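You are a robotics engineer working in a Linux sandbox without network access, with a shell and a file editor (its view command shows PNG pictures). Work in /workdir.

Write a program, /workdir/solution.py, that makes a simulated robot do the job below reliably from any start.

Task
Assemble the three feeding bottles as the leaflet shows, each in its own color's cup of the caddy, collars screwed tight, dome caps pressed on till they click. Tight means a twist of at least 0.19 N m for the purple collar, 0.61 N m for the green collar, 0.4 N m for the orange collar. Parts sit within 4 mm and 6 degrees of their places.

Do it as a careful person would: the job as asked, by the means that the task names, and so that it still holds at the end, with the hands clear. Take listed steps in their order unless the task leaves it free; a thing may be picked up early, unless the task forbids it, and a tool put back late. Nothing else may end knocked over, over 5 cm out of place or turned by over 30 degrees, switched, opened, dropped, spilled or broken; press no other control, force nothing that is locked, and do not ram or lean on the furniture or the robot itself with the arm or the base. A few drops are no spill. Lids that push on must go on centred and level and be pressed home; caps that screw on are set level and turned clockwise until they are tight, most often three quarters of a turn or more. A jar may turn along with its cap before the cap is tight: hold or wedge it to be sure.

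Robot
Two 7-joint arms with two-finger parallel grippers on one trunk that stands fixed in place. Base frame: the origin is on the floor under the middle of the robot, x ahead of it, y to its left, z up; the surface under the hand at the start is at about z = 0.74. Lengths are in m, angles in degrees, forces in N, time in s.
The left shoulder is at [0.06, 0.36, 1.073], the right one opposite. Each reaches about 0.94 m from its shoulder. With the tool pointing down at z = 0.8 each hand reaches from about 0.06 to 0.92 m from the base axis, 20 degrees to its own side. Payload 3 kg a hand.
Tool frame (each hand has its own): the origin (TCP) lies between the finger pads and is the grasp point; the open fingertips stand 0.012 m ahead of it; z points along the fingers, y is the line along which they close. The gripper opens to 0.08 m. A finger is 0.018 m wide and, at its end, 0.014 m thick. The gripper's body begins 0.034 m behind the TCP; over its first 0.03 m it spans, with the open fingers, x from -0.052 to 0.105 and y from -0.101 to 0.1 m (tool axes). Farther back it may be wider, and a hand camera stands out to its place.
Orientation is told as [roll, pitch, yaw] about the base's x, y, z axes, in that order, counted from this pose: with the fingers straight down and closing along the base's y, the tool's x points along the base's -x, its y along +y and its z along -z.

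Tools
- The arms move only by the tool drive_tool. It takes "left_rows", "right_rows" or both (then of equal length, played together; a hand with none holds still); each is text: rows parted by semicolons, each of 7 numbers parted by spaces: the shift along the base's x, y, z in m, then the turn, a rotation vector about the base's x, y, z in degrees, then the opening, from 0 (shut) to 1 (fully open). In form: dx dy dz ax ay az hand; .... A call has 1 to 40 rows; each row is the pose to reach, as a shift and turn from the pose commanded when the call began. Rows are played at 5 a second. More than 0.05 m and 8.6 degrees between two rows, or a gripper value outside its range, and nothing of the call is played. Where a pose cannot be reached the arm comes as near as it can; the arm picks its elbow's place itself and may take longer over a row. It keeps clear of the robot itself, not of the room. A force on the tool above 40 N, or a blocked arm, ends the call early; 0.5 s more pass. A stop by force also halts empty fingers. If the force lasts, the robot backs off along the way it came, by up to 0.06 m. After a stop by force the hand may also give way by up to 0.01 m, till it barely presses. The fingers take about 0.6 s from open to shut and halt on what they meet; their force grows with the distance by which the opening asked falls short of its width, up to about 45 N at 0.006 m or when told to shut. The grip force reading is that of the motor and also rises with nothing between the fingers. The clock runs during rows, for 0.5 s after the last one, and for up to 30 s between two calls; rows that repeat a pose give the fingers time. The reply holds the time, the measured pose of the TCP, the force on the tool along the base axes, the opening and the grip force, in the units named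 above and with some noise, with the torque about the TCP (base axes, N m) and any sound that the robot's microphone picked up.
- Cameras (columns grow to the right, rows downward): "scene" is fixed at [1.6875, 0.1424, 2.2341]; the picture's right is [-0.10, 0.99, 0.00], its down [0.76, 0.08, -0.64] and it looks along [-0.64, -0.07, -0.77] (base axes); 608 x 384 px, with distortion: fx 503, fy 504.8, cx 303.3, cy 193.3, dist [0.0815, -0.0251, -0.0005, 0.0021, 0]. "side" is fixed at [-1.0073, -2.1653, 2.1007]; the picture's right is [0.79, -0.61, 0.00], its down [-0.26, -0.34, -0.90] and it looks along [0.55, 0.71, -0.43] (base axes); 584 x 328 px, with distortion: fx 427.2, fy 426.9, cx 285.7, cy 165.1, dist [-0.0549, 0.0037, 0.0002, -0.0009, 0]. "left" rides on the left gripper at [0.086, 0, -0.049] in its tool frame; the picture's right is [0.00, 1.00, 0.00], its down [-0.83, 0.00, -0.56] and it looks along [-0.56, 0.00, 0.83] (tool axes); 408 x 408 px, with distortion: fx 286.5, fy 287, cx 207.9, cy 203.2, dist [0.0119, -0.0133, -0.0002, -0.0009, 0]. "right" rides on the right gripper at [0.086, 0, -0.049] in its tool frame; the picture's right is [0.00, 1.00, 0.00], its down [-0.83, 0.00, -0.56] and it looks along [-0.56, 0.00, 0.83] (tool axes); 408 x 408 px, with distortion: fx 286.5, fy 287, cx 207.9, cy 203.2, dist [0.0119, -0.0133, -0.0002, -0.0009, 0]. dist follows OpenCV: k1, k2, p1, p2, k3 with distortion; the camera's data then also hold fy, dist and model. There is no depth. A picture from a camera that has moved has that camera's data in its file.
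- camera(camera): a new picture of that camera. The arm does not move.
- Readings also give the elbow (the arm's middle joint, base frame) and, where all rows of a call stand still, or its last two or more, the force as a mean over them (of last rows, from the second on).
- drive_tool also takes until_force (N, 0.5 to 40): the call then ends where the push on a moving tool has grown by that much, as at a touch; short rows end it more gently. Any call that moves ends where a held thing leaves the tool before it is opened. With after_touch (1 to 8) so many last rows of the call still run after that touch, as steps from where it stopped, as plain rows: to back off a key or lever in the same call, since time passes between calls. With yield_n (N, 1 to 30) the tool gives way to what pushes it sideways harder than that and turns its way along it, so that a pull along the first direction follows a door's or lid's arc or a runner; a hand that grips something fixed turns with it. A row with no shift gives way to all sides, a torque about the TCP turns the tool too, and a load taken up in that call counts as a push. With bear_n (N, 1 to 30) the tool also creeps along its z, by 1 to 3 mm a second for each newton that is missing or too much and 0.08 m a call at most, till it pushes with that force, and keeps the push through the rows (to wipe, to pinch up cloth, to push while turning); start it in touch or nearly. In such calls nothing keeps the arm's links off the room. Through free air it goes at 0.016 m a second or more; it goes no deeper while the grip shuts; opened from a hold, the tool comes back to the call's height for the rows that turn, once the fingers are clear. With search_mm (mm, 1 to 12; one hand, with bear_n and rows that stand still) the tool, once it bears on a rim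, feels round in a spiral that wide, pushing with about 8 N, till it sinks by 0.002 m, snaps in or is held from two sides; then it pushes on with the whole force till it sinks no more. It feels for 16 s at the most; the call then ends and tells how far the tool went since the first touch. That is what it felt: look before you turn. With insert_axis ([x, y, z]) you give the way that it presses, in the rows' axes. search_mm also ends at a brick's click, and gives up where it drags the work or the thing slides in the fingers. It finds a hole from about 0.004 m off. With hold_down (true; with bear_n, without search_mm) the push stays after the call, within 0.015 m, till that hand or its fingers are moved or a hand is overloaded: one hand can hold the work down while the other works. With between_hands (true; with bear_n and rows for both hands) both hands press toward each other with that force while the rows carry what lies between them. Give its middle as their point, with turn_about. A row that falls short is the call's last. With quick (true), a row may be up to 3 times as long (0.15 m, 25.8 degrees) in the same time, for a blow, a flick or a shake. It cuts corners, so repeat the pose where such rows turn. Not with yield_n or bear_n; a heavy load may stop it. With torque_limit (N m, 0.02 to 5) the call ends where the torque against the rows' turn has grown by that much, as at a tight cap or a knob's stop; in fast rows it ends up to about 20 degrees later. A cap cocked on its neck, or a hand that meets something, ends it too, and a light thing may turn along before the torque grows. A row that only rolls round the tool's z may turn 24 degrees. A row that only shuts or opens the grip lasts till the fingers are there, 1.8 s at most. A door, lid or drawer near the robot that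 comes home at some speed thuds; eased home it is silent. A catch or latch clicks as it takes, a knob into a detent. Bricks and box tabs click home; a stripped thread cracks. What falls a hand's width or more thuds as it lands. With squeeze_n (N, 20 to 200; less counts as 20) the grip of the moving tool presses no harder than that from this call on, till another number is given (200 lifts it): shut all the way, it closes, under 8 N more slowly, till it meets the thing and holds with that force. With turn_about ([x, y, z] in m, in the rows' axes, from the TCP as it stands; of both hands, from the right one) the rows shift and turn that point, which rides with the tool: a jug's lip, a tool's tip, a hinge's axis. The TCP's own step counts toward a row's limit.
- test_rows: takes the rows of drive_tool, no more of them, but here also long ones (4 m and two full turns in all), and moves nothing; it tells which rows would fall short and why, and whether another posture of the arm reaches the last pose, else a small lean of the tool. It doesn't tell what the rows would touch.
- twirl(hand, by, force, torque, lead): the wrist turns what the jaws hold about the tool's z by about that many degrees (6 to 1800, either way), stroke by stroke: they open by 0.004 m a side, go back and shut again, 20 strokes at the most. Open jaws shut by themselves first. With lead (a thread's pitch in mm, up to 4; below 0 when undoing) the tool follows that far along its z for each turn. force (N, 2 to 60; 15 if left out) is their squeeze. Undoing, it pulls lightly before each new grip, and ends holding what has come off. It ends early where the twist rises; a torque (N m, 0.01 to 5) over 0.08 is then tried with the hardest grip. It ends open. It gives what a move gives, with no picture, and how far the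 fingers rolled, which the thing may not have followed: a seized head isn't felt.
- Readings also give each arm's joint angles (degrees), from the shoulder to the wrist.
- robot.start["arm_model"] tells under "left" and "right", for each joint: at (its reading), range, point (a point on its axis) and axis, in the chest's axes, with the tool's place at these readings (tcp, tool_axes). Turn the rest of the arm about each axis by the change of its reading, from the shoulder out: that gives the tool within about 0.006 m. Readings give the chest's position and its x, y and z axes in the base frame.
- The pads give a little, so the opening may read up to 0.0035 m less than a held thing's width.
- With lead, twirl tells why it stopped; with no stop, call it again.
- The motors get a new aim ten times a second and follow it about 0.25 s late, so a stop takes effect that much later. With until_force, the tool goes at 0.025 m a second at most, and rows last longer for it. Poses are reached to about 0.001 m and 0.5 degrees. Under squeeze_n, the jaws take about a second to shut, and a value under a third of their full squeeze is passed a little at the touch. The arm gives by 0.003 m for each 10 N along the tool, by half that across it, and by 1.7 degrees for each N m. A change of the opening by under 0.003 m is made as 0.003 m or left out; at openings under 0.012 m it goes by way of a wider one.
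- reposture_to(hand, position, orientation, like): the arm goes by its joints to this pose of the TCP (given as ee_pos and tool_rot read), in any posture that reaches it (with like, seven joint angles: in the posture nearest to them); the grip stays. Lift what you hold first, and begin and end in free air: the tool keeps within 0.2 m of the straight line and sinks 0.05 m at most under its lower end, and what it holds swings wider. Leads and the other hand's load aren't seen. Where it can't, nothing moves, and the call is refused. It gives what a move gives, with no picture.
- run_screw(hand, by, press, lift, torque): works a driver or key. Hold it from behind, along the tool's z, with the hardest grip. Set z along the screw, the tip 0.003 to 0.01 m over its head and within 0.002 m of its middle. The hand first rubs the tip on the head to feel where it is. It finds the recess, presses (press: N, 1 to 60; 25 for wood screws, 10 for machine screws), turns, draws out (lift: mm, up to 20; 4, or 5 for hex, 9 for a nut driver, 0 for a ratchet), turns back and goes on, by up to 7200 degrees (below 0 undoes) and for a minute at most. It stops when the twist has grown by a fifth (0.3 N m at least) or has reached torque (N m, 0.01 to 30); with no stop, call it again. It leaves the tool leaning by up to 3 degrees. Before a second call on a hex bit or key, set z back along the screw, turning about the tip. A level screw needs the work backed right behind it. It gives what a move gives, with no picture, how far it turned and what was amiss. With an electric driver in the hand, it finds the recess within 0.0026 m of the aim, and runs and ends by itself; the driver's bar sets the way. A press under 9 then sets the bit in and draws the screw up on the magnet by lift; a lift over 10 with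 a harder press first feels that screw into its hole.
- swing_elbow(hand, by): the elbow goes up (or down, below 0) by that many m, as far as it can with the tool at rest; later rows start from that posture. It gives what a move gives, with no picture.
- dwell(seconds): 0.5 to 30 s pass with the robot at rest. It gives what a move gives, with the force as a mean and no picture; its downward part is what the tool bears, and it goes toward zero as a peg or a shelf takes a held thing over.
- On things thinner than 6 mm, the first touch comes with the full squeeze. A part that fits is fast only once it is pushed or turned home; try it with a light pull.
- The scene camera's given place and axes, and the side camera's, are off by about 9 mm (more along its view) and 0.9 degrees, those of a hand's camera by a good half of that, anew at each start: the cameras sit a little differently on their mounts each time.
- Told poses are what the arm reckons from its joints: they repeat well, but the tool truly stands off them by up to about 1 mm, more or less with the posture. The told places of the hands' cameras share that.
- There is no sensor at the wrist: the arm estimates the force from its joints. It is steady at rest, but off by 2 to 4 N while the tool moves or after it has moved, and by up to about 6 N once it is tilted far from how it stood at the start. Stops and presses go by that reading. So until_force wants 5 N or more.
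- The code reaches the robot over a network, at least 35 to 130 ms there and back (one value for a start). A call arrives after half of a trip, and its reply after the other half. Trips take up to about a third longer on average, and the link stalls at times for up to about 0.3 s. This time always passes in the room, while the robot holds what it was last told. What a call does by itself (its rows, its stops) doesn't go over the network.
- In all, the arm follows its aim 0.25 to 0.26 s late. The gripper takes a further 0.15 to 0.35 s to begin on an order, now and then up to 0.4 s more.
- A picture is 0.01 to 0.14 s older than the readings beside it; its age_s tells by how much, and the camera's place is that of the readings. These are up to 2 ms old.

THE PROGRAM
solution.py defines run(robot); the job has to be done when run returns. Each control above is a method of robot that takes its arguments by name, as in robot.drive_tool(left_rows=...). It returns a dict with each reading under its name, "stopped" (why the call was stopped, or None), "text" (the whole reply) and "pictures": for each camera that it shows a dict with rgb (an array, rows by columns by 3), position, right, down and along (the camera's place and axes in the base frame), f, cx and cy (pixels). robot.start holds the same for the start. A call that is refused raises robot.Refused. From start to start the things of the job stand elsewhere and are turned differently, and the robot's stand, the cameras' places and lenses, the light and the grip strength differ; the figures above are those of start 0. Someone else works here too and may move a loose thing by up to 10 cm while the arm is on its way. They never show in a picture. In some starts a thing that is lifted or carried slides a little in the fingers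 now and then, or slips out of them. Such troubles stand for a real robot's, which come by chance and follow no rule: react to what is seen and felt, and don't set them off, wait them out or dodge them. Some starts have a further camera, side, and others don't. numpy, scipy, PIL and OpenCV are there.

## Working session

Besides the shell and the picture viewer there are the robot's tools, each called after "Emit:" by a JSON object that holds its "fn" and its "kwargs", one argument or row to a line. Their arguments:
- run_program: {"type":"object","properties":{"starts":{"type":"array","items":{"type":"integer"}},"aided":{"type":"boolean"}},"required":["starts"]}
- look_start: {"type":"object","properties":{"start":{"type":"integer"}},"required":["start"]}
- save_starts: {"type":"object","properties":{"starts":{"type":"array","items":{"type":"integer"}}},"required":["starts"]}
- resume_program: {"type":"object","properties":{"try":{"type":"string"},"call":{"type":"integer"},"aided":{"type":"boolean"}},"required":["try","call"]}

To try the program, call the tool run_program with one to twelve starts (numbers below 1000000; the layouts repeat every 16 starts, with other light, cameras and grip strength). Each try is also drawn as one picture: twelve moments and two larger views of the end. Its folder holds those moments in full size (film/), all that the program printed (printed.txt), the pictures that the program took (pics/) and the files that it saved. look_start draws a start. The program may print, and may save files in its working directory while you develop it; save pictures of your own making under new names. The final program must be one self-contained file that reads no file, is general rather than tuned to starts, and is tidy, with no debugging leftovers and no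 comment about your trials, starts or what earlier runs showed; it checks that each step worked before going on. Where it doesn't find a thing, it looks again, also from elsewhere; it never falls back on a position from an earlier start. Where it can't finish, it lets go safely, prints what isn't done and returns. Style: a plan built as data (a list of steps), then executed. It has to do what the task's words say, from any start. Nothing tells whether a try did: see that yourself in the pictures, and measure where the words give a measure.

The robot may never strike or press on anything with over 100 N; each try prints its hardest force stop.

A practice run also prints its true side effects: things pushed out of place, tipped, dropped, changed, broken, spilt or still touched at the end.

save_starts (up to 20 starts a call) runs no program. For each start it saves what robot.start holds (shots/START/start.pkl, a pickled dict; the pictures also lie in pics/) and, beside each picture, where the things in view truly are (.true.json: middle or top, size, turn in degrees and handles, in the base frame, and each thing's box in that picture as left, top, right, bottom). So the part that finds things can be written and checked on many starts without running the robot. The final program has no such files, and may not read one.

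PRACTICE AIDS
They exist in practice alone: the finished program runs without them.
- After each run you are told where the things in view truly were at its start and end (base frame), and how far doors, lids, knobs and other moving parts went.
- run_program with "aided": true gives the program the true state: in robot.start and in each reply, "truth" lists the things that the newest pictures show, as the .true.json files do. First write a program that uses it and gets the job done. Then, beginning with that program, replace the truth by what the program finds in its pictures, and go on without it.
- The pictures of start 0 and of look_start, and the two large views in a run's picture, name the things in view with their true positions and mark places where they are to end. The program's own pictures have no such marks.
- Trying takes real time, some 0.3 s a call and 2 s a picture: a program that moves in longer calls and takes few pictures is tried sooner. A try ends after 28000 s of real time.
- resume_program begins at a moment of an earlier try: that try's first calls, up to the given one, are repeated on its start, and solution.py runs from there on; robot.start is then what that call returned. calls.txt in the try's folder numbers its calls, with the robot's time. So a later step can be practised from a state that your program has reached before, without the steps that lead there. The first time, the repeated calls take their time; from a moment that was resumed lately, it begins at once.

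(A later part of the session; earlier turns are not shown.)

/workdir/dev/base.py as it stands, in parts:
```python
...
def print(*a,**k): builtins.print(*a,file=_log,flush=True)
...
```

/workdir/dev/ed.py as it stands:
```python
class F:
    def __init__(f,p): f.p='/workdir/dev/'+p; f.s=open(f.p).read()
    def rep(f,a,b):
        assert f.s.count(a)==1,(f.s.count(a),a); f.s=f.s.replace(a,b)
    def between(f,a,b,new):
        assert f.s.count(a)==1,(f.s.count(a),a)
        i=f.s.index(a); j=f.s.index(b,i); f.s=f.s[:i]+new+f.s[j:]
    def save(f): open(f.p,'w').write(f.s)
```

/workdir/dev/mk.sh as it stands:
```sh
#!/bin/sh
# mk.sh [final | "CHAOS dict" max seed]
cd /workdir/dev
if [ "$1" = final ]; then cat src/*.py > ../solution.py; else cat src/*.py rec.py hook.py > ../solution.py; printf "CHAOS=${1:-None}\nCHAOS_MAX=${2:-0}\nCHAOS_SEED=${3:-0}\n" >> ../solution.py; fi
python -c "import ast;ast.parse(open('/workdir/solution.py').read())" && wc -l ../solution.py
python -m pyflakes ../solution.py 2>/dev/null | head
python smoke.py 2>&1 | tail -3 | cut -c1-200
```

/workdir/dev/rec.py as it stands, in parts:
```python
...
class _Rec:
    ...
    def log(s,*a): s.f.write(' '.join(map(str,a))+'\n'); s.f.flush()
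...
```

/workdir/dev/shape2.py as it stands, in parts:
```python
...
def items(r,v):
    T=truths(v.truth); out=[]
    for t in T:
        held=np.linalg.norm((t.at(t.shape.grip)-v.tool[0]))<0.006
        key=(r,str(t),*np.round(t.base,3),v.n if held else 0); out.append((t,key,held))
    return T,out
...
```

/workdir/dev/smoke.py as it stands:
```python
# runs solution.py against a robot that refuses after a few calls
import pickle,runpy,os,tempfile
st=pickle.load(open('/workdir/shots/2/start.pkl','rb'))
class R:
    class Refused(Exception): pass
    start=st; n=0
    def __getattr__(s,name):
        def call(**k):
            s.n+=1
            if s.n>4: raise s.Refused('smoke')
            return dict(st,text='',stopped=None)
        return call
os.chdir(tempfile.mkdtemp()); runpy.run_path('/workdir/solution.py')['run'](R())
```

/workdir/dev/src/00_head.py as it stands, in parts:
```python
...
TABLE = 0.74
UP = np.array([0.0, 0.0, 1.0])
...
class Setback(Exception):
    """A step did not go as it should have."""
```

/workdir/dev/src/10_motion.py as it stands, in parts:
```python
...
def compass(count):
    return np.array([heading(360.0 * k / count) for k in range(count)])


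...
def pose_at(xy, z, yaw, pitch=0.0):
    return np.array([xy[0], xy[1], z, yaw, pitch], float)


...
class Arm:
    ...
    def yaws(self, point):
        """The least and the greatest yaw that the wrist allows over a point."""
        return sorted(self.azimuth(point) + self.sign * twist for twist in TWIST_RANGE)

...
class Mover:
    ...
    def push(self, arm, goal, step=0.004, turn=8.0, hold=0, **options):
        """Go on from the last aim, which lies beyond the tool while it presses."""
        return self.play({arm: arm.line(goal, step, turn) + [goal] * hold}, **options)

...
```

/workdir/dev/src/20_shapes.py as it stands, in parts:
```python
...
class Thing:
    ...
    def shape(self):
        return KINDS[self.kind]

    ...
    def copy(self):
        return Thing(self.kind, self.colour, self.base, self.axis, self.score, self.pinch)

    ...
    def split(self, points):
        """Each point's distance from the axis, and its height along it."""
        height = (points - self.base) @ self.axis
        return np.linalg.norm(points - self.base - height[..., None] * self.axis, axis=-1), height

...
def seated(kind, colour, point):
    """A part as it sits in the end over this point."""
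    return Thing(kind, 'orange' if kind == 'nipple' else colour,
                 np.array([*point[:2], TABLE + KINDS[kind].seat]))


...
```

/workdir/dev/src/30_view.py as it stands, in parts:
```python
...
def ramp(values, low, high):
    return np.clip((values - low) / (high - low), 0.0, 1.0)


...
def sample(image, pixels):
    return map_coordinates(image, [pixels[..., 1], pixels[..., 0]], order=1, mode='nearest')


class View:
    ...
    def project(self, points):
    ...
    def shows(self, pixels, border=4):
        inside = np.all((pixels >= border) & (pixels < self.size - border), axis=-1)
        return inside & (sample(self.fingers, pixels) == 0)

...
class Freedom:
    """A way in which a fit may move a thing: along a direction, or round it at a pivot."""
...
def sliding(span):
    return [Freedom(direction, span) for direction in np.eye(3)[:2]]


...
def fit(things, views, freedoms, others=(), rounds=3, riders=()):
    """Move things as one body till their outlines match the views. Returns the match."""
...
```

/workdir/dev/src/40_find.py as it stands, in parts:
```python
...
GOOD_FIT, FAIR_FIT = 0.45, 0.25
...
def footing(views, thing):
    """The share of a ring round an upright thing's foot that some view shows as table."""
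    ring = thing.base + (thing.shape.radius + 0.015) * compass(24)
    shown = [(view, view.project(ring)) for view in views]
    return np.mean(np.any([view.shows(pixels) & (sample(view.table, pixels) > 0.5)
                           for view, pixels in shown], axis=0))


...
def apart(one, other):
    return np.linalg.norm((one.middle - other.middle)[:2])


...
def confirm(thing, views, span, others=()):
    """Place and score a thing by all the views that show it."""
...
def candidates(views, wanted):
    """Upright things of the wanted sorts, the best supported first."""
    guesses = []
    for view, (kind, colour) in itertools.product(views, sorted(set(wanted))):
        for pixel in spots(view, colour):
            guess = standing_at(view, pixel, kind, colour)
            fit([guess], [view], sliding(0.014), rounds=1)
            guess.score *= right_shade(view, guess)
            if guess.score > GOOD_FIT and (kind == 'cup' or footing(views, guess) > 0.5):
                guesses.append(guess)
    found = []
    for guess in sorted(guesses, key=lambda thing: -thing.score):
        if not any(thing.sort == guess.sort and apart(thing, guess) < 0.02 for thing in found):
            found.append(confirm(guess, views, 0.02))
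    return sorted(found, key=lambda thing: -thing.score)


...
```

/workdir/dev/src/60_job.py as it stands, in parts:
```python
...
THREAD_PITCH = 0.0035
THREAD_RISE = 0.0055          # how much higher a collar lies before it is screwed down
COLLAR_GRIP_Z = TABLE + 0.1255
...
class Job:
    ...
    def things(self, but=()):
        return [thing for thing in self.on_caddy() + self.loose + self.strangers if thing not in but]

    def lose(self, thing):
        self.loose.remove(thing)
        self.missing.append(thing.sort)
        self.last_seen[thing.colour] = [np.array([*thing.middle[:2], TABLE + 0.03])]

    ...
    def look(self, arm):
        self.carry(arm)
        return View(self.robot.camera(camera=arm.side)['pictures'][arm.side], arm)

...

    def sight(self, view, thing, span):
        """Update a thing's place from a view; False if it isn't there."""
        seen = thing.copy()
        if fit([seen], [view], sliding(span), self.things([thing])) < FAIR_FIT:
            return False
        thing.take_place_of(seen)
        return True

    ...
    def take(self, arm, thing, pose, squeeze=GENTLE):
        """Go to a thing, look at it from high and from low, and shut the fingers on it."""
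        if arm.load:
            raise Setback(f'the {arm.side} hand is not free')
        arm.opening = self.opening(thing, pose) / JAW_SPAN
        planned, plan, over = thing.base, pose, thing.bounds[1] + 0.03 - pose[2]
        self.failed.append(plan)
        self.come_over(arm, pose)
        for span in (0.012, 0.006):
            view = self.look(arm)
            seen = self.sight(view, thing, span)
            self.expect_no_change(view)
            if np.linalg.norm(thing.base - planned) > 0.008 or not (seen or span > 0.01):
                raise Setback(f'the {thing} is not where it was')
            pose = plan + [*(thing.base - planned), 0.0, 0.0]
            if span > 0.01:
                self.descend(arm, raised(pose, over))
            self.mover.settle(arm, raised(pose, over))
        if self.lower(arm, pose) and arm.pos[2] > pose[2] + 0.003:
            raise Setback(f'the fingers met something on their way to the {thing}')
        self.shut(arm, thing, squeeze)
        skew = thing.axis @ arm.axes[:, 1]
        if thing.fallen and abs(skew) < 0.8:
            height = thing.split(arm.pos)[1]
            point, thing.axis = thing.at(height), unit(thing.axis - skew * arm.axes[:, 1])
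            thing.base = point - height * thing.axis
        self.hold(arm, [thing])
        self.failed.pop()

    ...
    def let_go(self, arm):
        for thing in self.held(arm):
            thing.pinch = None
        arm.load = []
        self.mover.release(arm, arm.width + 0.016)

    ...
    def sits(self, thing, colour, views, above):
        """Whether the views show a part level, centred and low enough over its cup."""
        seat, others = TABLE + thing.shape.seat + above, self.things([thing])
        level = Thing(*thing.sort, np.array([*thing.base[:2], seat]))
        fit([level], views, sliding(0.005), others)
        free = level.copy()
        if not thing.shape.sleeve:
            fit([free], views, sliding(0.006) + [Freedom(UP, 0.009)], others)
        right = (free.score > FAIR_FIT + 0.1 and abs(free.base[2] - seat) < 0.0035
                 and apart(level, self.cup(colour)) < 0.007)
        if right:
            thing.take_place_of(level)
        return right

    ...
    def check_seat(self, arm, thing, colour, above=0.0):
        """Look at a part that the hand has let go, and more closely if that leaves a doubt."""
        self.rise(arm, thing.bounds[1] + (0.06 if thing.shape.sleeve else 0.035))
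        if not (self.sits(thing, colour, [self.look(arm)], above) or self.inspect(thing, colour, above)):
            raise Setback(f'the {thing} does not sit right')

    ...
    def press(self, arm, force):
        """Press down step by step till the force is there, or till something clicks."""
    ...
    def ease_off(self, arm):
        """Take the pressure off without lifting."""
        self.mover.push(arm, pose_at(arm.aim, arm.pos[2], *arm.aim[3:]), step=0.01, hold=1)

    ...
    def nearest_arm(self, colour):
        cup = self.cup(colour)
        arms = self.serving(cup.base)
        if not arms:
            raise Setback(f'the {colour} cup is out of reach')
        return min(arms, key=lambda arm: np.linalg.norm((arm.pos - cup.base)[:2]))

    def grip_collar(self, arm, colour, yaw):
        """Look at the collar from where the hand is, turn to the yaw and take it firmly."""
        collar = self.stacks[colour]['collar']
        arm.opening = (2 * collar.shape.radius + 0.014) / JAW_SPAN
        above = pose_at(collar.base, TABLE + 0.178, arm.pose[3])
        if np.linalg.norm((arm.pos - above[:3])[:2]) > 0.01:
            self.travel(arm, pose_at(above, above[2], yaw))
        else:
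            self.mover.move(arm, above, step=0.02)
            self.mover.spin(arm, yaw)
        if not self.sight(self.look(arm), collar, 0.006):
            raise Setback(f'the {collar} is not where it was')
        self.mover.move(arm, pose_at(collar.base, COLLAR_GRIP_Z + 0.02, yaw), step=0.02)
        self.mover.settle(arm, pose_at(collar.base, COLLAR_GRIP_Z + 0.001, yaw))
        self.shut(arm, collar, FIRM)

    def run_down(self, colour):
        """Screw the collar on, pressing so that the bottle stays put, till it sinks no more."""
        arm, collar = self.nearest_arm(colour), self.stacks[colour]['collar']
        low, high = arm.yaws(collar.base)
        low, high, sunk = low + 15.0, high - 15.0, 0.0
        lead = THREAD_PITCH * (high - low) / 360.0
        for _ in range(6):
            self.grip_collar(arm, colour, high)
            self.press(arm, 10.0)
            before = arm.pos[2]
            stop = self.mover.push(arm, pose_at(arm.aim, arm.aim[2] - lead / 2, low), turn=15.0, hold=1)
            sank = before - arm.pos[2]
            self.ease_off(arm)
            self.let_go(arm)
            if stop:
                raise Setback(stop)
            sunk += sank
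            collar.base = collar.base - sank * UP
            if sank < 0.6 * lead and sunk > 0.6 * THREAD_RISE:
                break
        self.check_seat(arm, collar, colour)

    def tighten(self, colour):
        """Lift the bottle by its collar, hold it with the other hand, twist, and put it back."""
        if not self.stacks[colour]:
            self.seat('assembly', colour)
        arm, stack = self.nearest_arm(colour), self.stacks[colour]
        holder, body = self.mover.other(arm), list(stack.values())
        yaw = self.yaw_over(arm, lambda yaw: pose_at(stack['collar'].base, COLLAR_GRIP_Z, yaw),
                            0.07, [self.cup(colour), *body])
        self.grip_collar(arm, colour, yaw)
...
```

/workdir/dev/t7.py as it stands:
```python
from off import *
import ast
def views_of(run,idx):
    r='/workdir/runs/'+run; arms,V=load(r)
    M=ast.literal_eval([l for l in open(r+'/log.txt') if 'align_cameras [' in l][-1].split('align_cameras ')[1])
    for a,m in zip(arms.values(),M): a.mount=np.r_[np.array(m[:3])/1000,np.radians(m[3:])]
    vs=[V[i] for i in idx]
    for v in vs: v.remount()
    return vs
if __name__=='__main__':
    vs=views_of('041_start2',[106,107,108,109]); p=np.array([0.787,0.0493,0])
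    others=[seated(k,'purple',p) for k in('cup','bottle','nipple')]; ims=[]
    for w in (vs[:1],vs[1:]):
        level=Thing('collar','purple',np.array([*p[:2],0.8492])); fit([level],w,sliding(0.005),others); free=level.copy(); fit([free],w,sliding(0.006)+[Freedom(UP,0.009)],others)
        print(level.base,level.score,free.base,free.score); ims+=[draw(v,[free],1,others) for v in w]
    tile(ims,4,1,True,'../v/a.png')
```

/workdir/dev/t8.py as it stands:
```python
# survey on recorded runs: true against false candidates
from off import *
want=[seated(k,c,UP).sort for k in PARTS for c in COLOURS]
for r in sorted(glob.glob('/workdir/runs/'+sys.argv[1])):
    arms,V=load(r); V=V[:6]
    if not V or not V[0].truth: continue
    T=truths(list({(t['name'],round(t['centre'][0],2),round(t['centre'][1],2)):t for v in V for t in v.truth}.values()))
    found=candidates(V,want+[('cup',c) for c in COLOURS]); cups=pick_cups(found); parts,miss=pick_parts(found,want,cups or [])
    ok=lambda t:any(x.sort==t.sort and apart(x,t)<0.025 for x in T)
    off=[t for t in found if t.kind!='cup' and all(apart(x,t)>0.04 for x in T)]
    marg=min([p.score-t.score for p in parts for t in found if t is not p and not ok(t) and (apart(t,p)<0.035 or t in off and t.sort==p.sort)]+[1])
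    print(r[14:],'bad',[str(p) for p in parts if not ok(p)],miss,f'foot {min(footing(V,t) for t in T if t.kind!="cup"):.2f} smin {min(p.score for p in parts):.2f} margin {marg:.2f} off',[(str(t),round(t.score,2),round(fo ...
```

```bash
cd /workdir/dev; f=../runs/042_start211/log.txt; n=$(grep -n '^== run_down purple' $f | head -1 | cut -d: -f1); tail -n +$n $f | sed -E 's/ q=\[[^]]*\]//; s/ +/ /g' | grep -v "^== press" | cut -c1-150 | head -105
```

```text
== run_down purple
#629 [1051] R 1r p=[0.6753, -0.0889, 0.9186] r=[-0.2, -0.2, 43.6] F=[-0.2, 1.0, -1.6] Tz=-0.1 w=0.0676 
#630 [1054] R 10r p=[0.6753, -0.0895, 0.9185] r=[-0.2, 0.0, -156.3] F=[-0.1, 0.7, 0.4] Tz=-0.12 w=0.0676 
#631 pic 135 right
 -- sight True purple collar [ 0.6738 -0.0897 0.8492] lean=0.0 s=0.78 err=[ 1.8 -1.7 -0.9] tilt=0
#632 [1055] R 2r p=[0.6743, -0.089, 0.8857] r=[-0.2, -0.1, -156.5] F=[-0.4, 1.4, 0.9] Tz=0.03 w=0.0676 
#633 [1056] R 4r p=[0.6736, -0.09, 0.8666] r=[-0.2, 0.0, -156.5] F=[-1.5, 1.6, -1.0] Tz=0.0 w=0.0676 
#634 [1058] R 4r p=[0.6737, -0.09, 0.8667] r=[-0.1, 0.0, -156.5] F=[-1.5, 1.5, -1.1] Tz=0.0 w=0.0527 {'squeeze_n': 200}
#635 [1059] R 2r p=[0.6739, -0.0898, 0.8666] r=[-0.1, -0.1, -156.5] F=[-2.4, 0.7, 5.0] Tz=0.0 w=0.0527 
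#636 [1060] R 2r p=[0.6742, -0.0897, 0.8664] r=[-0.1, -0.1, -156.4] F=[-3.0, 0.2, 8.7] Tz=0.02 w=0.0527 
#637 [1061] R 2r p=[0.6746, -0.0896, 0.8663] r=[-0.1, 0.0, -156.4] F=[-4.3, 0.0, 14.3] Tz=-0.01 w=0.0527 
#638 [1064] R 11r p=[0.6743, -0.0893, 0.8652] r=[-0.2, -0.3, 38.5] F=[-2.6, 0.7, 13.5] Tz=-0.05 w=0.0527 
#639 [1066] R 8r p=[0.675, -0.0887, 0.8645] r=[-0.3, -0.2, -66.1] F=[-1.9, 1.0, 13.2] Tz=-0.03 w=0.0527 
#640 [1067] R 2r p=[0.6742, -0.0896, 0.8647] r=[-0.1, -0.1, -66.5] F=[-0.1, 2.0, 3.4] Tz=-0.02 w=0.0527 
#641 [1068] R 4r p=[0.6739, -0.0901, 0.8642] r=[-0.1, -0.1, -66.5] F=[0.6, 1.0, 0.4] Tz=0.0 w=0.0567 
#642 [1070] R 4r p=[0.6739, -0.0901, 0.8642] r=[-0.1, -0.1, -66.5] F=[0.5, 0.9, 0.4] Tz=0.0 w=0.0688 
#643 [1071] R 3r p=[0.6737, -0.0891, 0.9178] r=[-0.1, -0.1, -66.5] F=[-0.7, 0.7, -0.8] Tz=-0.05 w=0.0688 
#644 [1073] R 8r p=[0.6735, -0.0888, 0.9179] r=[-0.2, -0.2, 88.3] F=[0.9, 1.1, 0.7] Tz=-0.08 w=0.0688 
#645 [1075] R 7r p=[0.6739, -0.0893, 0.9177] r=[0.1, -0.2, -156.2] F=[-0.8, -0.1, -0.5] Tz=0.07 w=0.0688 
#646 pic 136 right
 -- sight True purple collar [ 0.6759 -0.0893 0.8474] lean=0.0 s=0.84 err=[ 2.9 -1.3 0.3] tilt=0
#647 [1076] R 2r p=[0.6754, -0.0885, 0.8862] r=[0.1, -0.2, -156.4] F=[0.2, 0.7, 0.0] Tz=0.07 w=0.0688 
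#648 [1077] R 4r p=[0.6763, -0.0903, 0.8656] r=[0.1, -0.2, -156.4] F=[-0.7, 0.8, 0.2] Tz=0.04 w=0.0688 
#649 [1078] R 4r p=[0.6756, -0.0891, 0.8666] r=[0.1, -0.2, -156.4] F=[-1.2, 0.1, -0.9] Tz=-0.04 w=0.0688 
#650 [1080] R 4r p=[0.6756, -0.0891, 0.8666] r=[0.1, -0.2, -156.4] F=[-1.1, 0.1, -0.8] Tz=-0.03 w=0.0527 {'squeeze_n': 200}
#651 [1081] R 2r p=[0.6758, -0.089, 0.8665] r=[0.1, -0.2, -156.4] F=[-1.7, -0.2, 2.9] Tz=-0.03 w=0.0527 
#652 [1082] R 2r p=[0.6763, -0.089, 0.8668] r=[0.1, -0.2, -156.4] F=[-2.4, -1.1, 6.5] Tz=-0.03 w=0.0527 
#653 [1083] R 2r p=[0.6771, -0.0887, 0.8666] r=[0.0, -0.1, -156.4] F=[-3.5, -2.3, 11.6] Tz=-0.03 w=0.0527 
#654 [1086] R 11r p=[0.6754, -0.0881, 0.8659] r=[0.2, -0.1, 38.6] F=[-5.8, -1.3, 13.9] Tz=0.07 w=0.0527 
#655 [1088] R 8r p=[0.6756, -0.0879, 0.8654] r=[-0.2, -0.3, -66.1] F=[-3.9, -0.1, 12.1] Tz=0.12 w=0.0527 
#656 [1089] R 2r p=[0.6753, -0.0889, 0.8655] r=[0.0, 0.0, -66.2] F=[-1.0, 1.2, 0.4] Tz=0.02 w=0.0527 
#657 [1091] R 4r p=[0.6761, -0.0893, 0.866] r=[0.0, 0.0, -66.2] F=[-2.0, 1.5, -0.6] Tz=-0.02 w=0.0567 
#658 [1092] R 4r p=[0.6761, -0.0893, 0.866] r=[0.0, 0.0, -66.2] F=[-1.9, 1.4, -0.6] Tz=-0.02 w=0.0685 
#659 [1094] R 3r p=[0.6753, -0.0889, 0.9181] r=[0.0, 0.0, -66.2] F=[-0.7, -0.2, -0.7] Tz=-0.16 w=0.0685 
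#660 [1096] R 8r p=[0.6748, -0.0886, 0.9177] r=[-0.2, -0.2, 88.3] F=[-1.2, 1.7, -1.6] Tz=-0.13 w=0.0685 
#661 [1098] R 7r p=[0.6753, -0.0889, 0.9173] r=[0.1, -0.1, -156.0] F=[-0.6, 1.5, -0.4] Tz=-0.07 w=0.0685 
#662 pic 137 right
 -- sight True purple collar [ 0.6773 -0.0867 0.8462] lean=0.0 s=0.88 err=[ 3.3 -0.7 2.1] tilt=0
#663 [1099] R 2r p=[0.6775, -0.0865, 0.886] r=[0.1, -0.1, -156.2] F=[-0.1, 0.1, 1.9] Tz=-0.03 w=0.0685 
#664 [1100] R 4r p=[0.6776, -0.0869, 0.8668] r=[0.1, -0.1, -156.2] F=[-0.7, 1.3, -1.2] Tz=-0.01 w=0.0685 
#665 [1102] R 4r p=[0.6776, -0.087, 0.8668] r=[0.1, -0.1, -156.2] F=[-0.8, 1.2, -1.1] Tz=-0.01 w=0.0527 {'squeeze_n': 200}
#666 [1103] R 2r p=[0.6779, -0.0868, 0.8668] r=[0.1, -0.1, -156.2] F=[-1.9, 0.5, 4.4] Tz=-0.01 w=0.0527 
#667 [1104] R 2r p=[0.6778, -0.0865, 0.8667] r=[0.2, 0.0, -156.2] F=[-1.5, -0.2, 7.8] Tz=-0.02 w=0.0527 
#668 [1105] R 2r p=[0.6781, -0.0866, 0.8667] r=[0.1, 0.1, -156.2] F=[-2.2, 0.4, 13.9] Tz=-0.04 w=0.0527 
#669 [1108] R 11r p=[0.6773, -0.0853, 0.8682] r=[0.3, -0.3, 38.9] F=[-7.4, 0.1, 16.2] Tz=0.05 w=0.0527 
#670 [1110] R 8r p=[0.6761, -0.0858, 0.8676] r=[-0.7, -0.2, -66.0] F=[-6.9, -0.7, 18.5] Tz=0.07 w=0.0527 
#671 [1111] R 2r p=[0.6765, -0.0866, 0.8679] r=[-0.6, 0.1, -66.2] F=[-1.7, 0.6, 1.0] Tz=-0.03 w=0.0527 
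#672 [1113] R 4r p=[0.6773, -0.0867, 0.868] r=[-0.2, -0.2, -66.2] F=[0.3, 1.0, -0.3] Tz=-0.06 w=0.0567 
#673 [1114] R 4r p=[0.6773, -0.0867, 0.868] r=[-0.2, -0.2, -66.2] F=[0.3, 1.0, -0.4] Tz=-0.06 w=0.0688 
#674 [1115] R 3r p=[0.6772, -0.0875, 0.9175] r=[-0.2, -0.2, -66.2] F=[-2.2, 0.9, -0.9] Tz=-0.13 w=0.0688 
#675 [1118] R 8r p=[0.6772, -0.0869, 0.9179] r=[-0.1, -0.1, 88.2] F=[-1.3, 0.3, -0.3] Tz=-0.01 w=0.0688 
#676 [1120] R 7r p=[0.6772, -0.0869, 0.9175] r=[0.0, -0.2, -156.4] F=[-0.1, -0.1, 0.2] Tz=-0.07 w=0.0688 
#677 pic 138 right
 -- sight True purple collar [ 0.6805 -0.0857 0.8471] lean=0.0 s=0.67 err=[5.5 1.3 3. ] tilt=0
#678 [1120] R 2r p=[0.68, -0.0857, 0.8857] r=[0.0, -0.2, -156.5] F=[-0.6, 2.5, 1.5] Tz=0.06 w=0.0688 
#679 [1122] R 4r p=[0.6804, -0.0859, 0.8666] r=[0.0, -0.2, -156.5] F=[-0.5, 0.4, -0.4] Tz=-0.01 w=0.0688 
#680 [1124] R 4r p=[0.6804, -0.0858, 0.8666] r=[0.0, -0.2, -156.5] F=[-0.5, 0.4, -0.3] Tz=-0.02 w=0.0527 {'squeeze_n': 200}
#681 [1124] R 2r p=[0.6806, -0.0857, 0.8665] r=[0.0, -0.2, -156.5] F=[-1.3, 0.0, 3.1] Tz=-0.02 w=0.0527 
#682 [1126] R 2r p=[0.6808, -0.0856, 0.8663] r=[0.0, -0.3, -156.5] F=[-3.4, -1.0, 8.7] Tz=-0.02 w=0.0527 
#683 [1126] R 2r p=[0.6812, -0.0853, 0.866] r=[0.0, -0.2, -156.5] F=[-4.5, -1.6, 12.6] Tz=-0.02 w=0.0524 
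#684 [1129] R 11r p=[0.6817, -0.084, 0.8686] r=[0.8, -0.5, 38.9] F=[-7.0, 0.0, 16.7] Tz=0.03 w=0.0524 
#685 [1131] R 8r p=[0.6798, -0.0852, 0.8682] r=[-0.8, -0.3, -66.2] F=[-8.4, -1.4, 19.7] Tz=0.09 w=0.0521 
#686 [1132] R 3r p=[0.6801, -0.0862, 0.8684] r=[-0.3, 0.0, -66.5] F=[-1.8, -0.6, 0.5] Tz=-0.02 w=0.0521 
#687 [1134] R 4r p=[0.6812, -0.0854, 0.8686] r=[-0.3, 0.0, -66.5] F=[-2.3, 0.6, 1.9] Tz=-0.03 w=0.0561 
#688 [1136] R 4r p=[0.6811, -0.0854, 0.8686] r=[-0.3, 0.0, -66.5] F=[-1.9, 0.9, 1.1] Tz=-0.04 w=0.0682 
#689 [1137] R 3r p=[0.6804, -0.0863, 0.9174] r=[-0.3, -0.1, -66.5] F=[0.3, 0.6, -1.7] Tz=-0.19 w=0.0682 
#690 [1139] R 8r p=[0.68, -0.0866, 0.9172] r=[-0.3, 0.0, 88.1] F=[-1.3, 1.4, -0.2] Tz=-0.03 w=0.0682 
#691 [1141] R 7r p=[0.6805, -0.0858, 0.9179] r=[0.0, -0.2, -156.5] F=[-0.8, 1.3, 0.2] Tz=-0.07 w=0.0682 
#692 pic 139 right
 -- sight True purple collar [ 0.6853 -0.083 0.8493] lean=0.0 s=0.59 err=[7.3 2. 5.2] tilt=0
#693 [1142] R 2r p=[0.6851, -0.083, 0.8859] r=[0.1, -0.2, -156.6] F=[-1.6, 1.0, 0.4] Tz=-0.02 w=0.0682 
#694 [1143] R 4r p=[0.685, -0.0831, 0.8661] r=[0.1, -0.2, -156.6] F=[-2.0, 0.9, 0.3] Tz=0.03 w=0.0682 
#695 [1145] R 4r p=[0.6855, -0.0831, 0.8663] r=[0.1, -0.2, -156.6] F=[-1.8, 1.6, 0.2] Tz=-0.03 w=0.0682 
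#696 [1146] R 4r p=[0.6855, -0.0829, 0.8663] r=[-0.3, 0.0, -156.6] F=[-0.3, 1.7, -0.3] Tz=-0.1 w=0.0515 {'squeeze_n': 200}
#697 [1147] R 2r p=[0.6856, -0.0828, 0.8661] r=[-0.3, 0.0, -156.6] F=[-1.2, 1.2, 3.0] Tz=-0.09 w=0.0515 
#698 [1148] R 2r p=[0.686, -0.0827, 0.866] r=[-0.3, -0.1, -156.6] F=[-2.7, 0.4, 8.8] Tz=-0.08 w=0.0515 
#699 [1149] R 2r p=[0.6865, -0.0829, 0.866] r=[-0.2, -0.1, -156.6] F=[-3.9, -0.3, 12.5] Tz=-0.08 w=0.0515 
#700 [1152] R 11r p=[0.6878, -0.0836, 0.8688] r=[-0.6, -0.3, 39.2] F=[-2.8, -3.6, 19.7] Tz=0.18 w=0.0515 
#701 [1154] R 8r p=[0.6843, -0.0834, 0.8661] r=[-1.2, -0.4, -66.2] F=[-8.6, -2.7, 19.1] Tz=0.12 w=0.0515 
#702 [1155] R 2r p=[0.6846, -0.0837, 0.8664] r=[-0.8, -0.3, -66.6] F=[-4.0, -2.2, 1.4] Tz=-0.04 w=0.0515 
#703 [1156] R 4r p=[0.6856, -0.0831, 0.8659] r=[-0.1, -0.2, -66.6] F=[-1.0, 1.3, 0.2] Tz=-0.04 w=0.0555 
#704 [1158] R 4r p=[0.6856, -0.0831, 0.8659] r=[-0.1, -0.2, -66.6] F=[-0.8, 1.3, 0.0] Tz=-0.05 w=0.0676 
#705 [1159] R 3r p=[0.6852, -0.083, 0.9179] r=[0.0, -0.2, -66.6] F=[-1.0, 0.4, -0.3] Tz=-0.11 w=0.0676 
#706 [1162] R 8r p=[0.6857, -0.0828, 0.9181] r=[-0.1, 0.0, 88.3] F=[-0.4, 1.1, 0.9] Tz=-0.12 w=0.0676 
#707 [1163] R 7r p=[0.6853, -0.0831, 0.9181] r=[0.0, 0.0, -156.4] F=[0.2, 1.0, 0.7] Tz=-0.07 w=0.0676 
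#708 pic 140 right
 -- sight True purple collar [ 0.6864 -0.0825 0.8494] lean=0.0 s=0.63 err=[6.4 1.5 5.3] tilt=0
#709 [1164] R 2r p=[0.6864, -0.0824, 0.8852] r=[0.0, 0.0, -156.5] F=[-0.2, -1.4, 2.4] Tz=0.04 w=0.0676 
#710 [1166] R 4r p=[0.6867, -0.0827, 0.8661] r=[0.0, 0.0, -156.5] F=[0.0, 1.5, 0.0] Tz=0.12 w=0.0676 
#711 [1167] R 4r p=[0.6866, -0.0826, 0.8672] r=[0.0, 0.0, -156.5] F=[-0.4, 1.0, -0.4] Tz=0.1 w=0.0676 
#712 [1168] R 4r p=[0.6854, -0.0825, 0.8664] r=[0.0, 0.0, -156.5] F=[0.7, -0.1, 1.3] Tz=0.12 w=0.0676 
#713 [1170] R 4r p=[0.6853, -0.0824, 0.8664] r=[-0.1, -0.1, -156.5] F=[0.8, -0.1, 1.3] Tz=0.11 w=0.0515 {'squeeze_n': 200}
#714 [1171] R 2r p=[0.6856, -0.0823, 0.8662] r=[-0.1, -0.1, -156.5] F=[-0.1, -0.6, 4.5] Tz=0.12 w=0.0515 
#715 [1172] R 2r p=[0.6863, -0.0822, 0.8661] r=[-0.1, -0.1, -156.5] F=[-1.2, -1.0, 9.6] Tz=0.13 w=0.0515 
#716 [1173] R 2r p=[0.6867, -0.082, 0.8659] r=[-0.1, -0.1, -156.4] F=[-3.2, -1.7, 13.6] Tz=0.16 w=0.0515 
#717 [1176] R 11r p=[0.688, -0.082, 0.869] r=[-0.7, -0.5, 38.9] F=[-3.0, -3.3, 19.3] Tz=0.08 w=0.0515 
#718 [1178] R 8r p=[0.6844, -0.0819, 0.8669] r=[-1.1, -0.2, -65.9] F=[-9.1, -1.9, 18.5] Tz=0.14 w=0.0515 
#719 [1179] R 2r p=[0.6848, -0.0826, 0.8671] r=[-0.4, 0.0, -66.2] F=[-2.1, -1.2, 1.0] Tz=-0.04 w=0.0515 
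#720 [1180] R 4r p=[0.686, -0.0828, 0.8672] r=[-0.4, 0.0, -66.2] F=[-0.2, -1.4, 0.2] Tz=0.0 w=0.0555 
#721 [1182] R 4r p=[0.686, -0.0828, 0.8672] r=[-0.4, 0.0, -66.2] F=[-0.1, -1.3, 0.3] Tz=-0.01 w=0.0676 
#722 [1183] R 1r p=[0.686, -0.0829, 0.909] r=[-0.2, 0.0, -66.3] F=[0.3, 1.0, 0.6] Tz=0.05 w=0.0676 
#723 pic 141 right
 -- sits False 1v purple collar [ 0.6864 -0.0825 0.8504] lean=0.0 s=0.63 err=[4.4 1.5 6.3] tilt=0
#724 [1184] R 1r p=[0.6859, -0.0817, 0.9363] r=[-0.2, 0.0, -66.3] F=[-1.6, 1.2, -0.5] Tz=-0.23 w=0.0676 
#725 [1185] R 1r p=[0.6859, -0.0822, 0.9362] r=[-0.2, 0.0, -66.4] F=[0.0, 0.1, -0.7] Tz=-0.21 w=0.0676 {'hand': 'right', 'by': 0.3}
```

```bash
cd /workdir/dev; cat > strokes.py <<'E'
import sys,re,numpy as np,glob
from collections import Counter
allz={}; N=Counter()
for r in sorted(glob.glob('/workdir/runs/'+sys.argv[1])):
    on=False; out=[]
    for l in open(r+'/log.txt'):
        if l.startswith('== run_down'): on=True; zs=[]; out.append(zs)
        elif l.startswith('==') and not l.startswith('== press'): on=False
        m=re.match(r'  -- (sight|sits) \w+ (\dv )?\w+ collar \[(.*?)\].* err=\[(.*?)\]',l)
        if on and m: zs.append(round((float(m[3].split()[2])-0.8437)*1000-float(m[4].split()[2]),1))
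        m=re.match(r'  -- twist (\S+)',l)
    print(r[14:],out)
E
python strokes.py '042_*'; python strokes.py '03[5-8]_*' | cut -c1-130 | head -30
```

```text
042_start200 [[6.4, 3.4, 0.4, 0.4], [6.4, 3.4, 0.4, 0.4], [6.4, 3.4, 0.4, 0.4]]
042_start201 [[6.4, 3.4, 0.4, 0.4], [6.4, 3.4, 0.4, 0.4], [6.4, 3.4, 0.4, 0.4]]
042_start202 [[6.4, 3.4, 0.4, 0.4], [6.4, 3.4, 0.4, 0.4], [6.4, 3.4, 0.4, 0.4]]
042_start203 [[6.4, 3.4, 0.4, 0.4], [6.4, 3.4, 0.4, 0.4], [6.4, 3.4, 0.4, 0.4]]
042_start204 [[6.4, 3.4, 0.4, 0.4], [6.4, 3.4, 0.4, 0.4], [6.4, 3.4, 0.4, 0.4]]
042_start205 [[6.4, 3.4, 0.4, 0.4], [6.4, 3.4, 0.4, 0.4], [6.4, 3.4, 0.4, 0.4]]
042_start206 [[8.4, 3.4, 0.4, 0.4], [9.4, 3.4, 0.4, 0.4], [6.4, 3.4, 1.4, 0.4]]
042_start207 [[6.4, 3.4, 0.4, 0.4], [6.4, 3.4, 0.4, 0.4], [6.4, 3.4, 0.4, 0.4]]
042_start208 [[6.4, 3.4, 0.4, 0.4], [6.4, 3.4, 0.4, 0.4], [6.4, 3.4, 0.4, 0.4]]
042_start209 [[6.4, 3.4, 0.4, 0.4], [6.4, 3.4, 0.4, 0.4], [6.4, 3.4, 0.4, 0.4]]
042_start210 [[6.4, 3.4, 0.4, 0.4], [6.4, 3.4, 0.4, 0.4], [6.4, 3.4, 0.4, 0.4]]
042_start211 [[6.4, 3.4, 0.4, 0.4, 0.4, 0.4, 0.4, 0.4], [6.4, 3.4, 0.4, 0.4, 0.4, 0.4, 0.4], [6.4, 3.4, 0.4, 0.4, 0.4, 0.4, 0.4, 0.4]]
035_start1 [[6.4, 3.4, 0.4], [6.4, 3.4, 0.4]]
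035_start12 [[6.4, 3.4, 0.4], [6.4, 3.4, 0.4], [6.4, 3.4, 0.4]]
035_start4 [[6.4, 3.4, 0.4], [6.4, 3.4, 0.4], [6.4, 3.4, 0.4]]
035_start6 [[6.4, 3.4, 0.4], [6.4, 3.4, 0.4]]
036_start0 []
036_start10 []
036_start3 []
036_start5 []
036_start7 []
036_start8 []Traceback (most recent call last):
  File "/workdir/dev/strokes.py", line 6, in <module>
    for l in open(r+'/log.txt'):
             ~~~~^^^^^^^^^^^^^^
FileNotFoundError: [Errno 2] No such file or directory: '/workdir/runs/037_start5/log.txt'
```

```bash
cd /workdir/dev; cat > t9.py <<'E'
# collar views in run_down: fixed against free height
from t7 import *
import re
for r in sorted(glob.glob('/workdir/runs/'+sys.argv[1])):
    run=r[14:]; on=False; items=[]
    for l in open(r+'/log.txt'):
        if l.startswith('== run_down'): on=True; col=l.split()[2]; k=0
        elif l.startswith('==') and not l.startswith('== press'): on=False
        m=re.match(r'#\d+ pic (\d+)',l)
        if m: pic=int(m[1])
        m=re.match(r'  -- sight \w+ \w+ collar \[(.*?)\].* err=\[(.*?)\]',l)
        if on and m: items.append((pic,col,k,np.array(m[1].split(),float)-np.array(m[2].split(),float)/1000)); k+=1
    vs=views_of(run,[i[0] for i in items]); A=[];B=[]
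    for v,(pic,col,k,true) in zip(vs,items):
        others=[seated(kd,col,true) for kd in('cup','bottle','nipple')]
        a=Thing('collar',col,np.array([true[0]+0.002,true[1]-0.001,0.8437+max(0,0.006-k*0.002625)])); b=a.copy(); b.base=np.array([*a.base[:2],0.8467])
        fit([a],[v],sliding(0.006),others); fit([b],[v],sliding(0.006)+[Freedom(UP,0.005)],others)
        A.append((a.base-true)*1000); B.append((b.base-true)*1000)
    A,B=np.array(A),np.array(B)
    print(run,'fixed',A.mean(0),A.std(0),'free',B.mean(0),B.std(0),flush=True)
E
python t9.py '042_*'
```

```text
042_start200 fixed [-0.65  0.7  -0.03] [0.5  1.33 0.31] free [-0.49  1.08 -0.74] [0.84 0.74 0.77]
042_start201 fixed [ 0.36  0.39 -0.02] [0.64 0.51 0.31] free [ 0.28  0.45 -0.35] [0.44 0.4  0.2 ]
042_start202 fixed [-0.24  0.11 -0.02] [0.48 1.11 0.31] free [-0.01  0.6  -0.9 ] [0.3  0.72 0.51]
042_start203 fixed [ 0.79  0.18 -0.02] [1.29 0.53 0.31] free [ 0.91  0.33 -0.58] [0.87 0.47 0.57]
042_start204 fixed [ 0.74 -0.75 -0.02] [0.9  1.99 0.31] free [ 1.12 -0.87  1.53] [1.89 0.93 0.41]
042_start205 fixed [-0.77  1.2  -0.02] [0.53 0.36 0.31] free [-1.43  0.96 -1.02] [0.56 0.39 0.39]
042_start206 fixed [-0.25  1.13 -0.69] [1.09 1.54 1.24] free [-0.65  0.61 -1.23] [0.65 0.71 0.7 ]
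042_start207 fixed [ 0.11  0.63 -0.02] [0.36 0.69 0.31] free [-0.35  0.32 -0.23] [0.49 0.77 0.68]
042_start208 fixed [ 0.72  0.42 -0.02] [1.01 0.44 0.31] free [0.54 0.28 0.09] [1.13 0.58 0.33]
042_start209 fixed [ 0.18  0.7  -0.02] [0.45 0.6  0.31] free [-0.12  0.61 -0.39] [0.37 0.51 0.65]
042_start210 fixed [-0.03 -0.63 -0.02] [0.33 0.35 0.31] free [ 0.38  0.52 -1.49] [0.3  0.27 0.36]
042_start211 fixed [ 1.84 -1.26 -0.21] [0.49 0.27 0.29] free [ 2.5  -1.12  0.55] [0.38 0.29 0.55]
```

```bash
cd /workdir/dev; cat > e.py <<'E'
from ed import F
f=F('src/60_job.py')
f.rep("THREAD_RISE = 0.0055 ","THREAD_RISE = 0.006  ")
f.rep('''    def sight(self, view, thing, span):
        """Update a thing's place from a view; False if it isn't there."""
        seen = thing.copy()
        if fit([seen], [view], sliding(span), self.things([thing])) < FAIR_FIT:
''','''    def sight(self, view, thing, span, rise=0.0):
        """Update a thing's place from a view; False if it isn't there."""
        seen, freedoms = thing.copy(), sliding(span) + [Freedom(UP, rise)] * (rise > 0.0)
        if fit([seen], [view], freedoms, self.things([thing])) < FAIR_FIT:
''')
f.rep("def grip_collar(self, arm, colour, yaw):","def grip_collar(self, arm, colour, yaw, rise=0.0):")
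f.rep("if not self.sight(self.look(arm), collar, 0.006):","if not self.sight(self.look(arm), collar, 0.006, rise):")
f.between('''        """Screw the collar on, pressing so''','''    def tighten(self''','''        """Screw the collar down to its seat, pressing so that the bottle stays put."""
        arm, collar = self.nearest_arm(colour), self.stacks[colour]['collar']
        low, high = np.add(arm.yaws(collar.base), (15.0, -15.0))
        lead = THREAD_PITCH * (high - low) / 360.0
        for _ in range(5):
            self.grip_collar(arm, colour, high, THREAD_RISE)
            self.press(arm, 10.0)
            stop = self.mover.push(arm, pose_at(arm.aim, arm.aim[2] - lead / 2, low), turn=15.0, hold=1)
            self.ease_off(arm)
            self.let_go(arm)
            if stop:
                raise Setback(stop)
            collar.base = collar.base - lead * UP
            if collar.base[2] < TABLE + collar.shape.seat:
                break
        self.check_seat(arm, collar, colour)

''')
f.rep("free.score > FAIR_FIT + 0.1 and","free.score > FAIR_FIT and")
f.save()
E
python e.py; grep -h "^  -- sits" ../runs/042_*/log.txt | sed -E 's/.*sits (\w+) (.v) (\w+ )?(\w+) \[.*s=([0-9.]+).*/\1 \2 \3\4 \5/' | awk '{k=$1" "$2" "$3" "(NF>4?$4:""); s=$NF; n[k]++; if(!(k in m)||s<m[k])m[k]=s} END{for(k in n)print k,n[k],m[k]}' | sort
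cat >> t8.py <<'E'
    for p in parts:
        for t in found:
            if t is not p and not ok(t) and (apart(t,p)<0.035 or t in off and t.sort==p.sort) and p.score-t.score<0.12: print('     rival',p,round(p.score,2),'vs',t,round(t.score,2),'same place' if apart(t,p)<0.035 else f'at {np.round(t.base[:2],2)} foot {footing(V,t):.2f}')
E
python t8.py '042_*' | cut -c1-170
```

```text
False 1v green dome 1 0.34
False 1v orange collar 1 0.58
False 1v orange dome 8 0.31
False 1v purple collar 1 0.63
False 1v purple dome 1 0.77
False 3v orange dome 8 0.31
True 1v green bottle 12 0.75
True 1v green collar 36 0.45
True 1v green dome 11 0.42
True 1v nipple  36 0.34
True 1v orange bottle 12 0.74
True 1v orange collar 35 0.45
True 1v orange dome 11 0.46
True 1v purple bottle 12 0.73
True 1v purple collar 35 0.58
True 1v purple dome 11 0.43
True 3v green assembly 1 0.61
True 3v green dome 1 0.34
True 3v orange collar 1 0.85
True 3v purple collar 1 0.65
True 3v purple dome 1 0.45
042_start200 bad [] [] foot 1.00 smin 0.70 margin 0.14 off [('green bottle', 0.47, np.float64(0.54)), ('green bottle', 0.43, np.float64(0.54))]
042_start201 bad [] [] foot 0.79 smin 0.65 margin 0.00 off [('green bottle', 0.3, np.float64(0.79)), ('green bottle', 0.3, np.float64(0.58))]
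     rival purple collar 0.76 vs purple bottle 0.65 same place
     rival orange bottle 0.65 vs orange collar 0.65 same place
     rival orange bottle 0.65 vs orange collar 0.65 same place
042_start202 bad [] [] foot 1.00 smin 0.56 margin 0.15 off []
042_start203 bad [] [] foot 0.83 smin 0.70 margin 0.10 off []
     rival orange bottle 0.71 vs orange collar 0.6 same place
     rival orange bottle 0.71 vs orange collar 0.6 same place
042_start204 bad [] [] foot 0.88 smin 0.60 margin 0.13 off [('green collar', 0.44, np.float64(0.29)), ('green collar', 0.35, np.float64(0.46))]
042_start205 bad [] [] foot 1.00 smin 0.70 margin 0.17 off []
042_start206 bad [] [] foot 0.79 smin 0.73 margin 0.18 off [('green bottle', 0.44, np.float64(0.67)), ('green bottle', 0.34, np.float64(0.54))]
042_start207 bad [] [] foot 0.88 smin 0.70 margin 0.19 off [('green bottle', 0.5, np.float64(0.46)), ('green bottle', 0.3, np.float64(0.54))]
042_start208 bad [] [] foot 0.96 smin 0.71 margin 0.19 off [('orange collar', 0.47, np.float64(0.96)), ('green collar', 0.35, np.float64(0.46))]
042_start209 bad [] [] foot 1.00 smin 0.72 margin 0.14 off [('green collar', 0.58, np.float64(0.38)), ('green bottle', 0.53, np.float64(0.79))]
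042_start210 bad [] [] foot 1.00 smin 0.57 margin 0.02 off [('green bottle', 0.7, np.float64(0.42)), ('green dome', 0.59, np.float64(0.58))]
     rival green bottle 0.77 vs green bottle 0.7 at [ 0.28 -0.6 ] foot 0.42
     rival green dome 0.61 vs green dome 0.59 at [ 0.99 -0.63] foot 0.58
     rival green dome 0.61 vs green bottle 0.5 same place
     rival orange dome 0.57 vs nipple 0.52 same place
     rival orange dome 0.57 vs orange bottle 0.48 same place
042_start211 bad [] [] foot 0.83 smin 0.72 margin 0.15 off [('nipple', 0.28, np.float64(0.88)), ('orange collar', 0.21, np.float64(0.67))]
```

```bash
cd /workdir/dev; cat > e.py <<'E'
from ed import F
f=F('src/40_find.py')
f.rep('''    """The share of a ring round an upright thing's foot that some view shows as table."""
    ring = thing.base + (thing.shape.radius + 0.015) * compass(24)
    shown = [(view, view.project(ring)) for view in views]
    return np.mean(np.any([view.shows(pixels) & (sample(view.table, pixels) > 0.5)
                           for view, pixels in shown], axis=0))
''','''    """Near 1 if the views show table round the foot of an upright part; else less."""
    ring = thing.base + (thing.shape.radius + 0.015) * compass(24)
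    shown = [(view, view.project(ring)) for view in views]
    share = np.mean(np.any([view.shows(pixels) & (sample(view.table, pixels) > 0.5)
                            for view, pixels in shown], axis=0))
    return 1.0 if thing.kind == 'cup' else float(ramp(share, 0.3, 0.8))
''')
f.rep("if guess.score > GOOD_FIT and (kind == 'cup' or footing(views, guess) > 0.5):","if guess.score > GOOD_FIT and footing(views, guess) > 0.4:")
f.rep('''            found.append(confirm(guess, views, 0.02))
''','''            found.append(confirm(guess, views, 0.02))
            guess.score *= footing(views, guess)
''')
f.save()
f=F('src/60_job.py')
f.rep('''            if np.linalg.norm(thing.base - planned) > 0.008 or not (seen or span > 0.01):
                raise Setback(f'the {thing} is not where it was')
''','''            if np.linalg.norm(thing.base - planned) > 0.008 or not (seen or span > 0.01):
                if thing in self.loose:
                    self.lose(thing)
                raise Setback(f'the {thing} is not where it was')
''')
f.save()
E
python e.py; python t8.py '042_*' | grep -v "same place" | cut -c1-150; (time python plan.py "range(16)") 2>&1 | cut -c1-200 | tail -24
```

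```text
042_start200 bad [] [] foot 1.00 smin 0.70 margin 0.14 off [('green bottle', 0.23, 0.48), ('green bottle', 0.21, 0.48)]
042_start201 bad [] [] foot 0.98 smin 0.65 margin 0.00 off [('green bottle', 0.29, 0.98), ('green bottle', 0.2, 0.65)]
042_start202 bad [] [] foot 1.00 smin 0.56 margin 0.15 off []
042_start203 bad [] [] foot 1.00 smin 0.70 margin 0.10 off []
042_start204 bad [] [] foot 1.00 smin 0.60 margin 0.13 off [('nipple', 0.26, 1.0), ('orange collar', 0.25, 0.98)]
042_start205 bad [] [] foot 1.00 smin 0.70 margin 0.17 off []
042_start206 bad [] [] foot 0.98 smin 0.73 margin 0.18 off [('green bottle', 0.32, 0.73), ('green bottle', 0.17, 0.48)]
042_start207 bad [] [] foot 1.00 smin 0.70 margin 0.19 off [('nipple', 0.24, 1.0), ('green bottle', 0.2, 0.65)]
042_start208 bad [] [] foot 1.00 smin 0.71 margin 0.19 off [('orange collar', 0.47, 1.0), ('orange dome', 0.26, 0.98)]
042_start209 bad [] [] foot 1.00 smin 0.72 margin 0.14 off [('green bottle', 0.52, 0.98), ('green bottle', 0.27, 0.57)]
042_start210 bad [] [] foot 1.00 smin 0.57 margin 0.05 off [('green dome', 0.33, 0.57), ('green bottle', 0.33, 1.0)]
042_start211 bad [] [] foot 1.00 smin 0.72 margin 0.15 off [('nipple', 0.28, 1.0), ('orange collar', 0.16, 0.73)]
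6 12 ['rl', 'rl', 'rl']
      4s
7 12 ['rl', 'rl', 'r']
     L:orange bottle ->[0.54 0.  ] R:orange bottle 5s
8 12 ['r', 'rl', 'rl']
     L:nipple@-12 ->[0.82 0.32] L:nipple L:purple dome ->[0.56 0.22] R:purple dome 4s
9 12 ['l', 'rl', 'r']
     R:purple collar ->[ 0.5  -0.24] L:purple collar R:orange collar@-22 ->[ 0.82 -0.38] R:orange collar 4s
10 12 ['l', 'rl', 'r']
     L:orange bottle ->[0.58 0.2 ] R:orange bottle R:green dome@-12 ->[ 0.8  -0.36] R:green dome 5s
11 12 ['rl', 'rl', 'r']
     R:green dome@-12 ->[ 0.82 -0.44] R:green dome 4s
12 12 ['rl', 'rl', 'rl']
     R:green dome@12 ->[ 0.48 -0.34] R:green dome 5s
13 12 ['rl', 'rl', 'r']
     ROOM R:nipple ->[0.54 0.08] L:orange bottle ->[0.62 0.16] R:orange bottle 6s
14 12 ['lr', 'lr', 'lr']
     L:green collar@46 ->[0.7  0.34] L:green collar 4s
15 12 ['lr', 'rl', 'rl']
     L:purple bottle@-12 ->[0.82 0.34] L:purple bottle 6s

real	1m11.874s
user	1m10.603s
sys	0m0.128s
```

```bash
cd /workdir/dev; python plan.py "range(6)" 2>&1 | cut -c1-200; ./mk.sh; cp -r src src_043
```

```text
{2: ([1.022, 0.013, 0.873], -92.0), 13: ([0.927, -0.052, 0.873], -87.0), 8: ([0.979, -0.06, 0.873], -91.0), 9: ([0.975, -0.019, 0.873], -90.0), 11: ([0.967, -0.131, 0.873], -90.0), 14: ([0.948, 0.052,
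0 12 ['lr', 'rl', 'rl']
     R:purple collar@-12 ->[ 0.82 -0.36] R:purple collar 5s
1 12 ['l', 'lr', 'rl']
      5s
2 12 ['', '', '']
3 12 ['rl', 'r', 'r']
     L:orange bottle@-12 ->[0.66 0.08] R:orange bottle 5s
4 12 ['lr', 'lr', 'l']
     R:nipple ->[ 0.54 -0.24] L:nipple R:orange collar ->[ 0.54 -0.24] L:orange collar 4s
5 12 ['rl', 'r', 'r']
     L:orange bottle ->[0.64 0.14] R:orange bottle 5s
2226 ../solution.py
Not done: everything. (2 setbacks)
```

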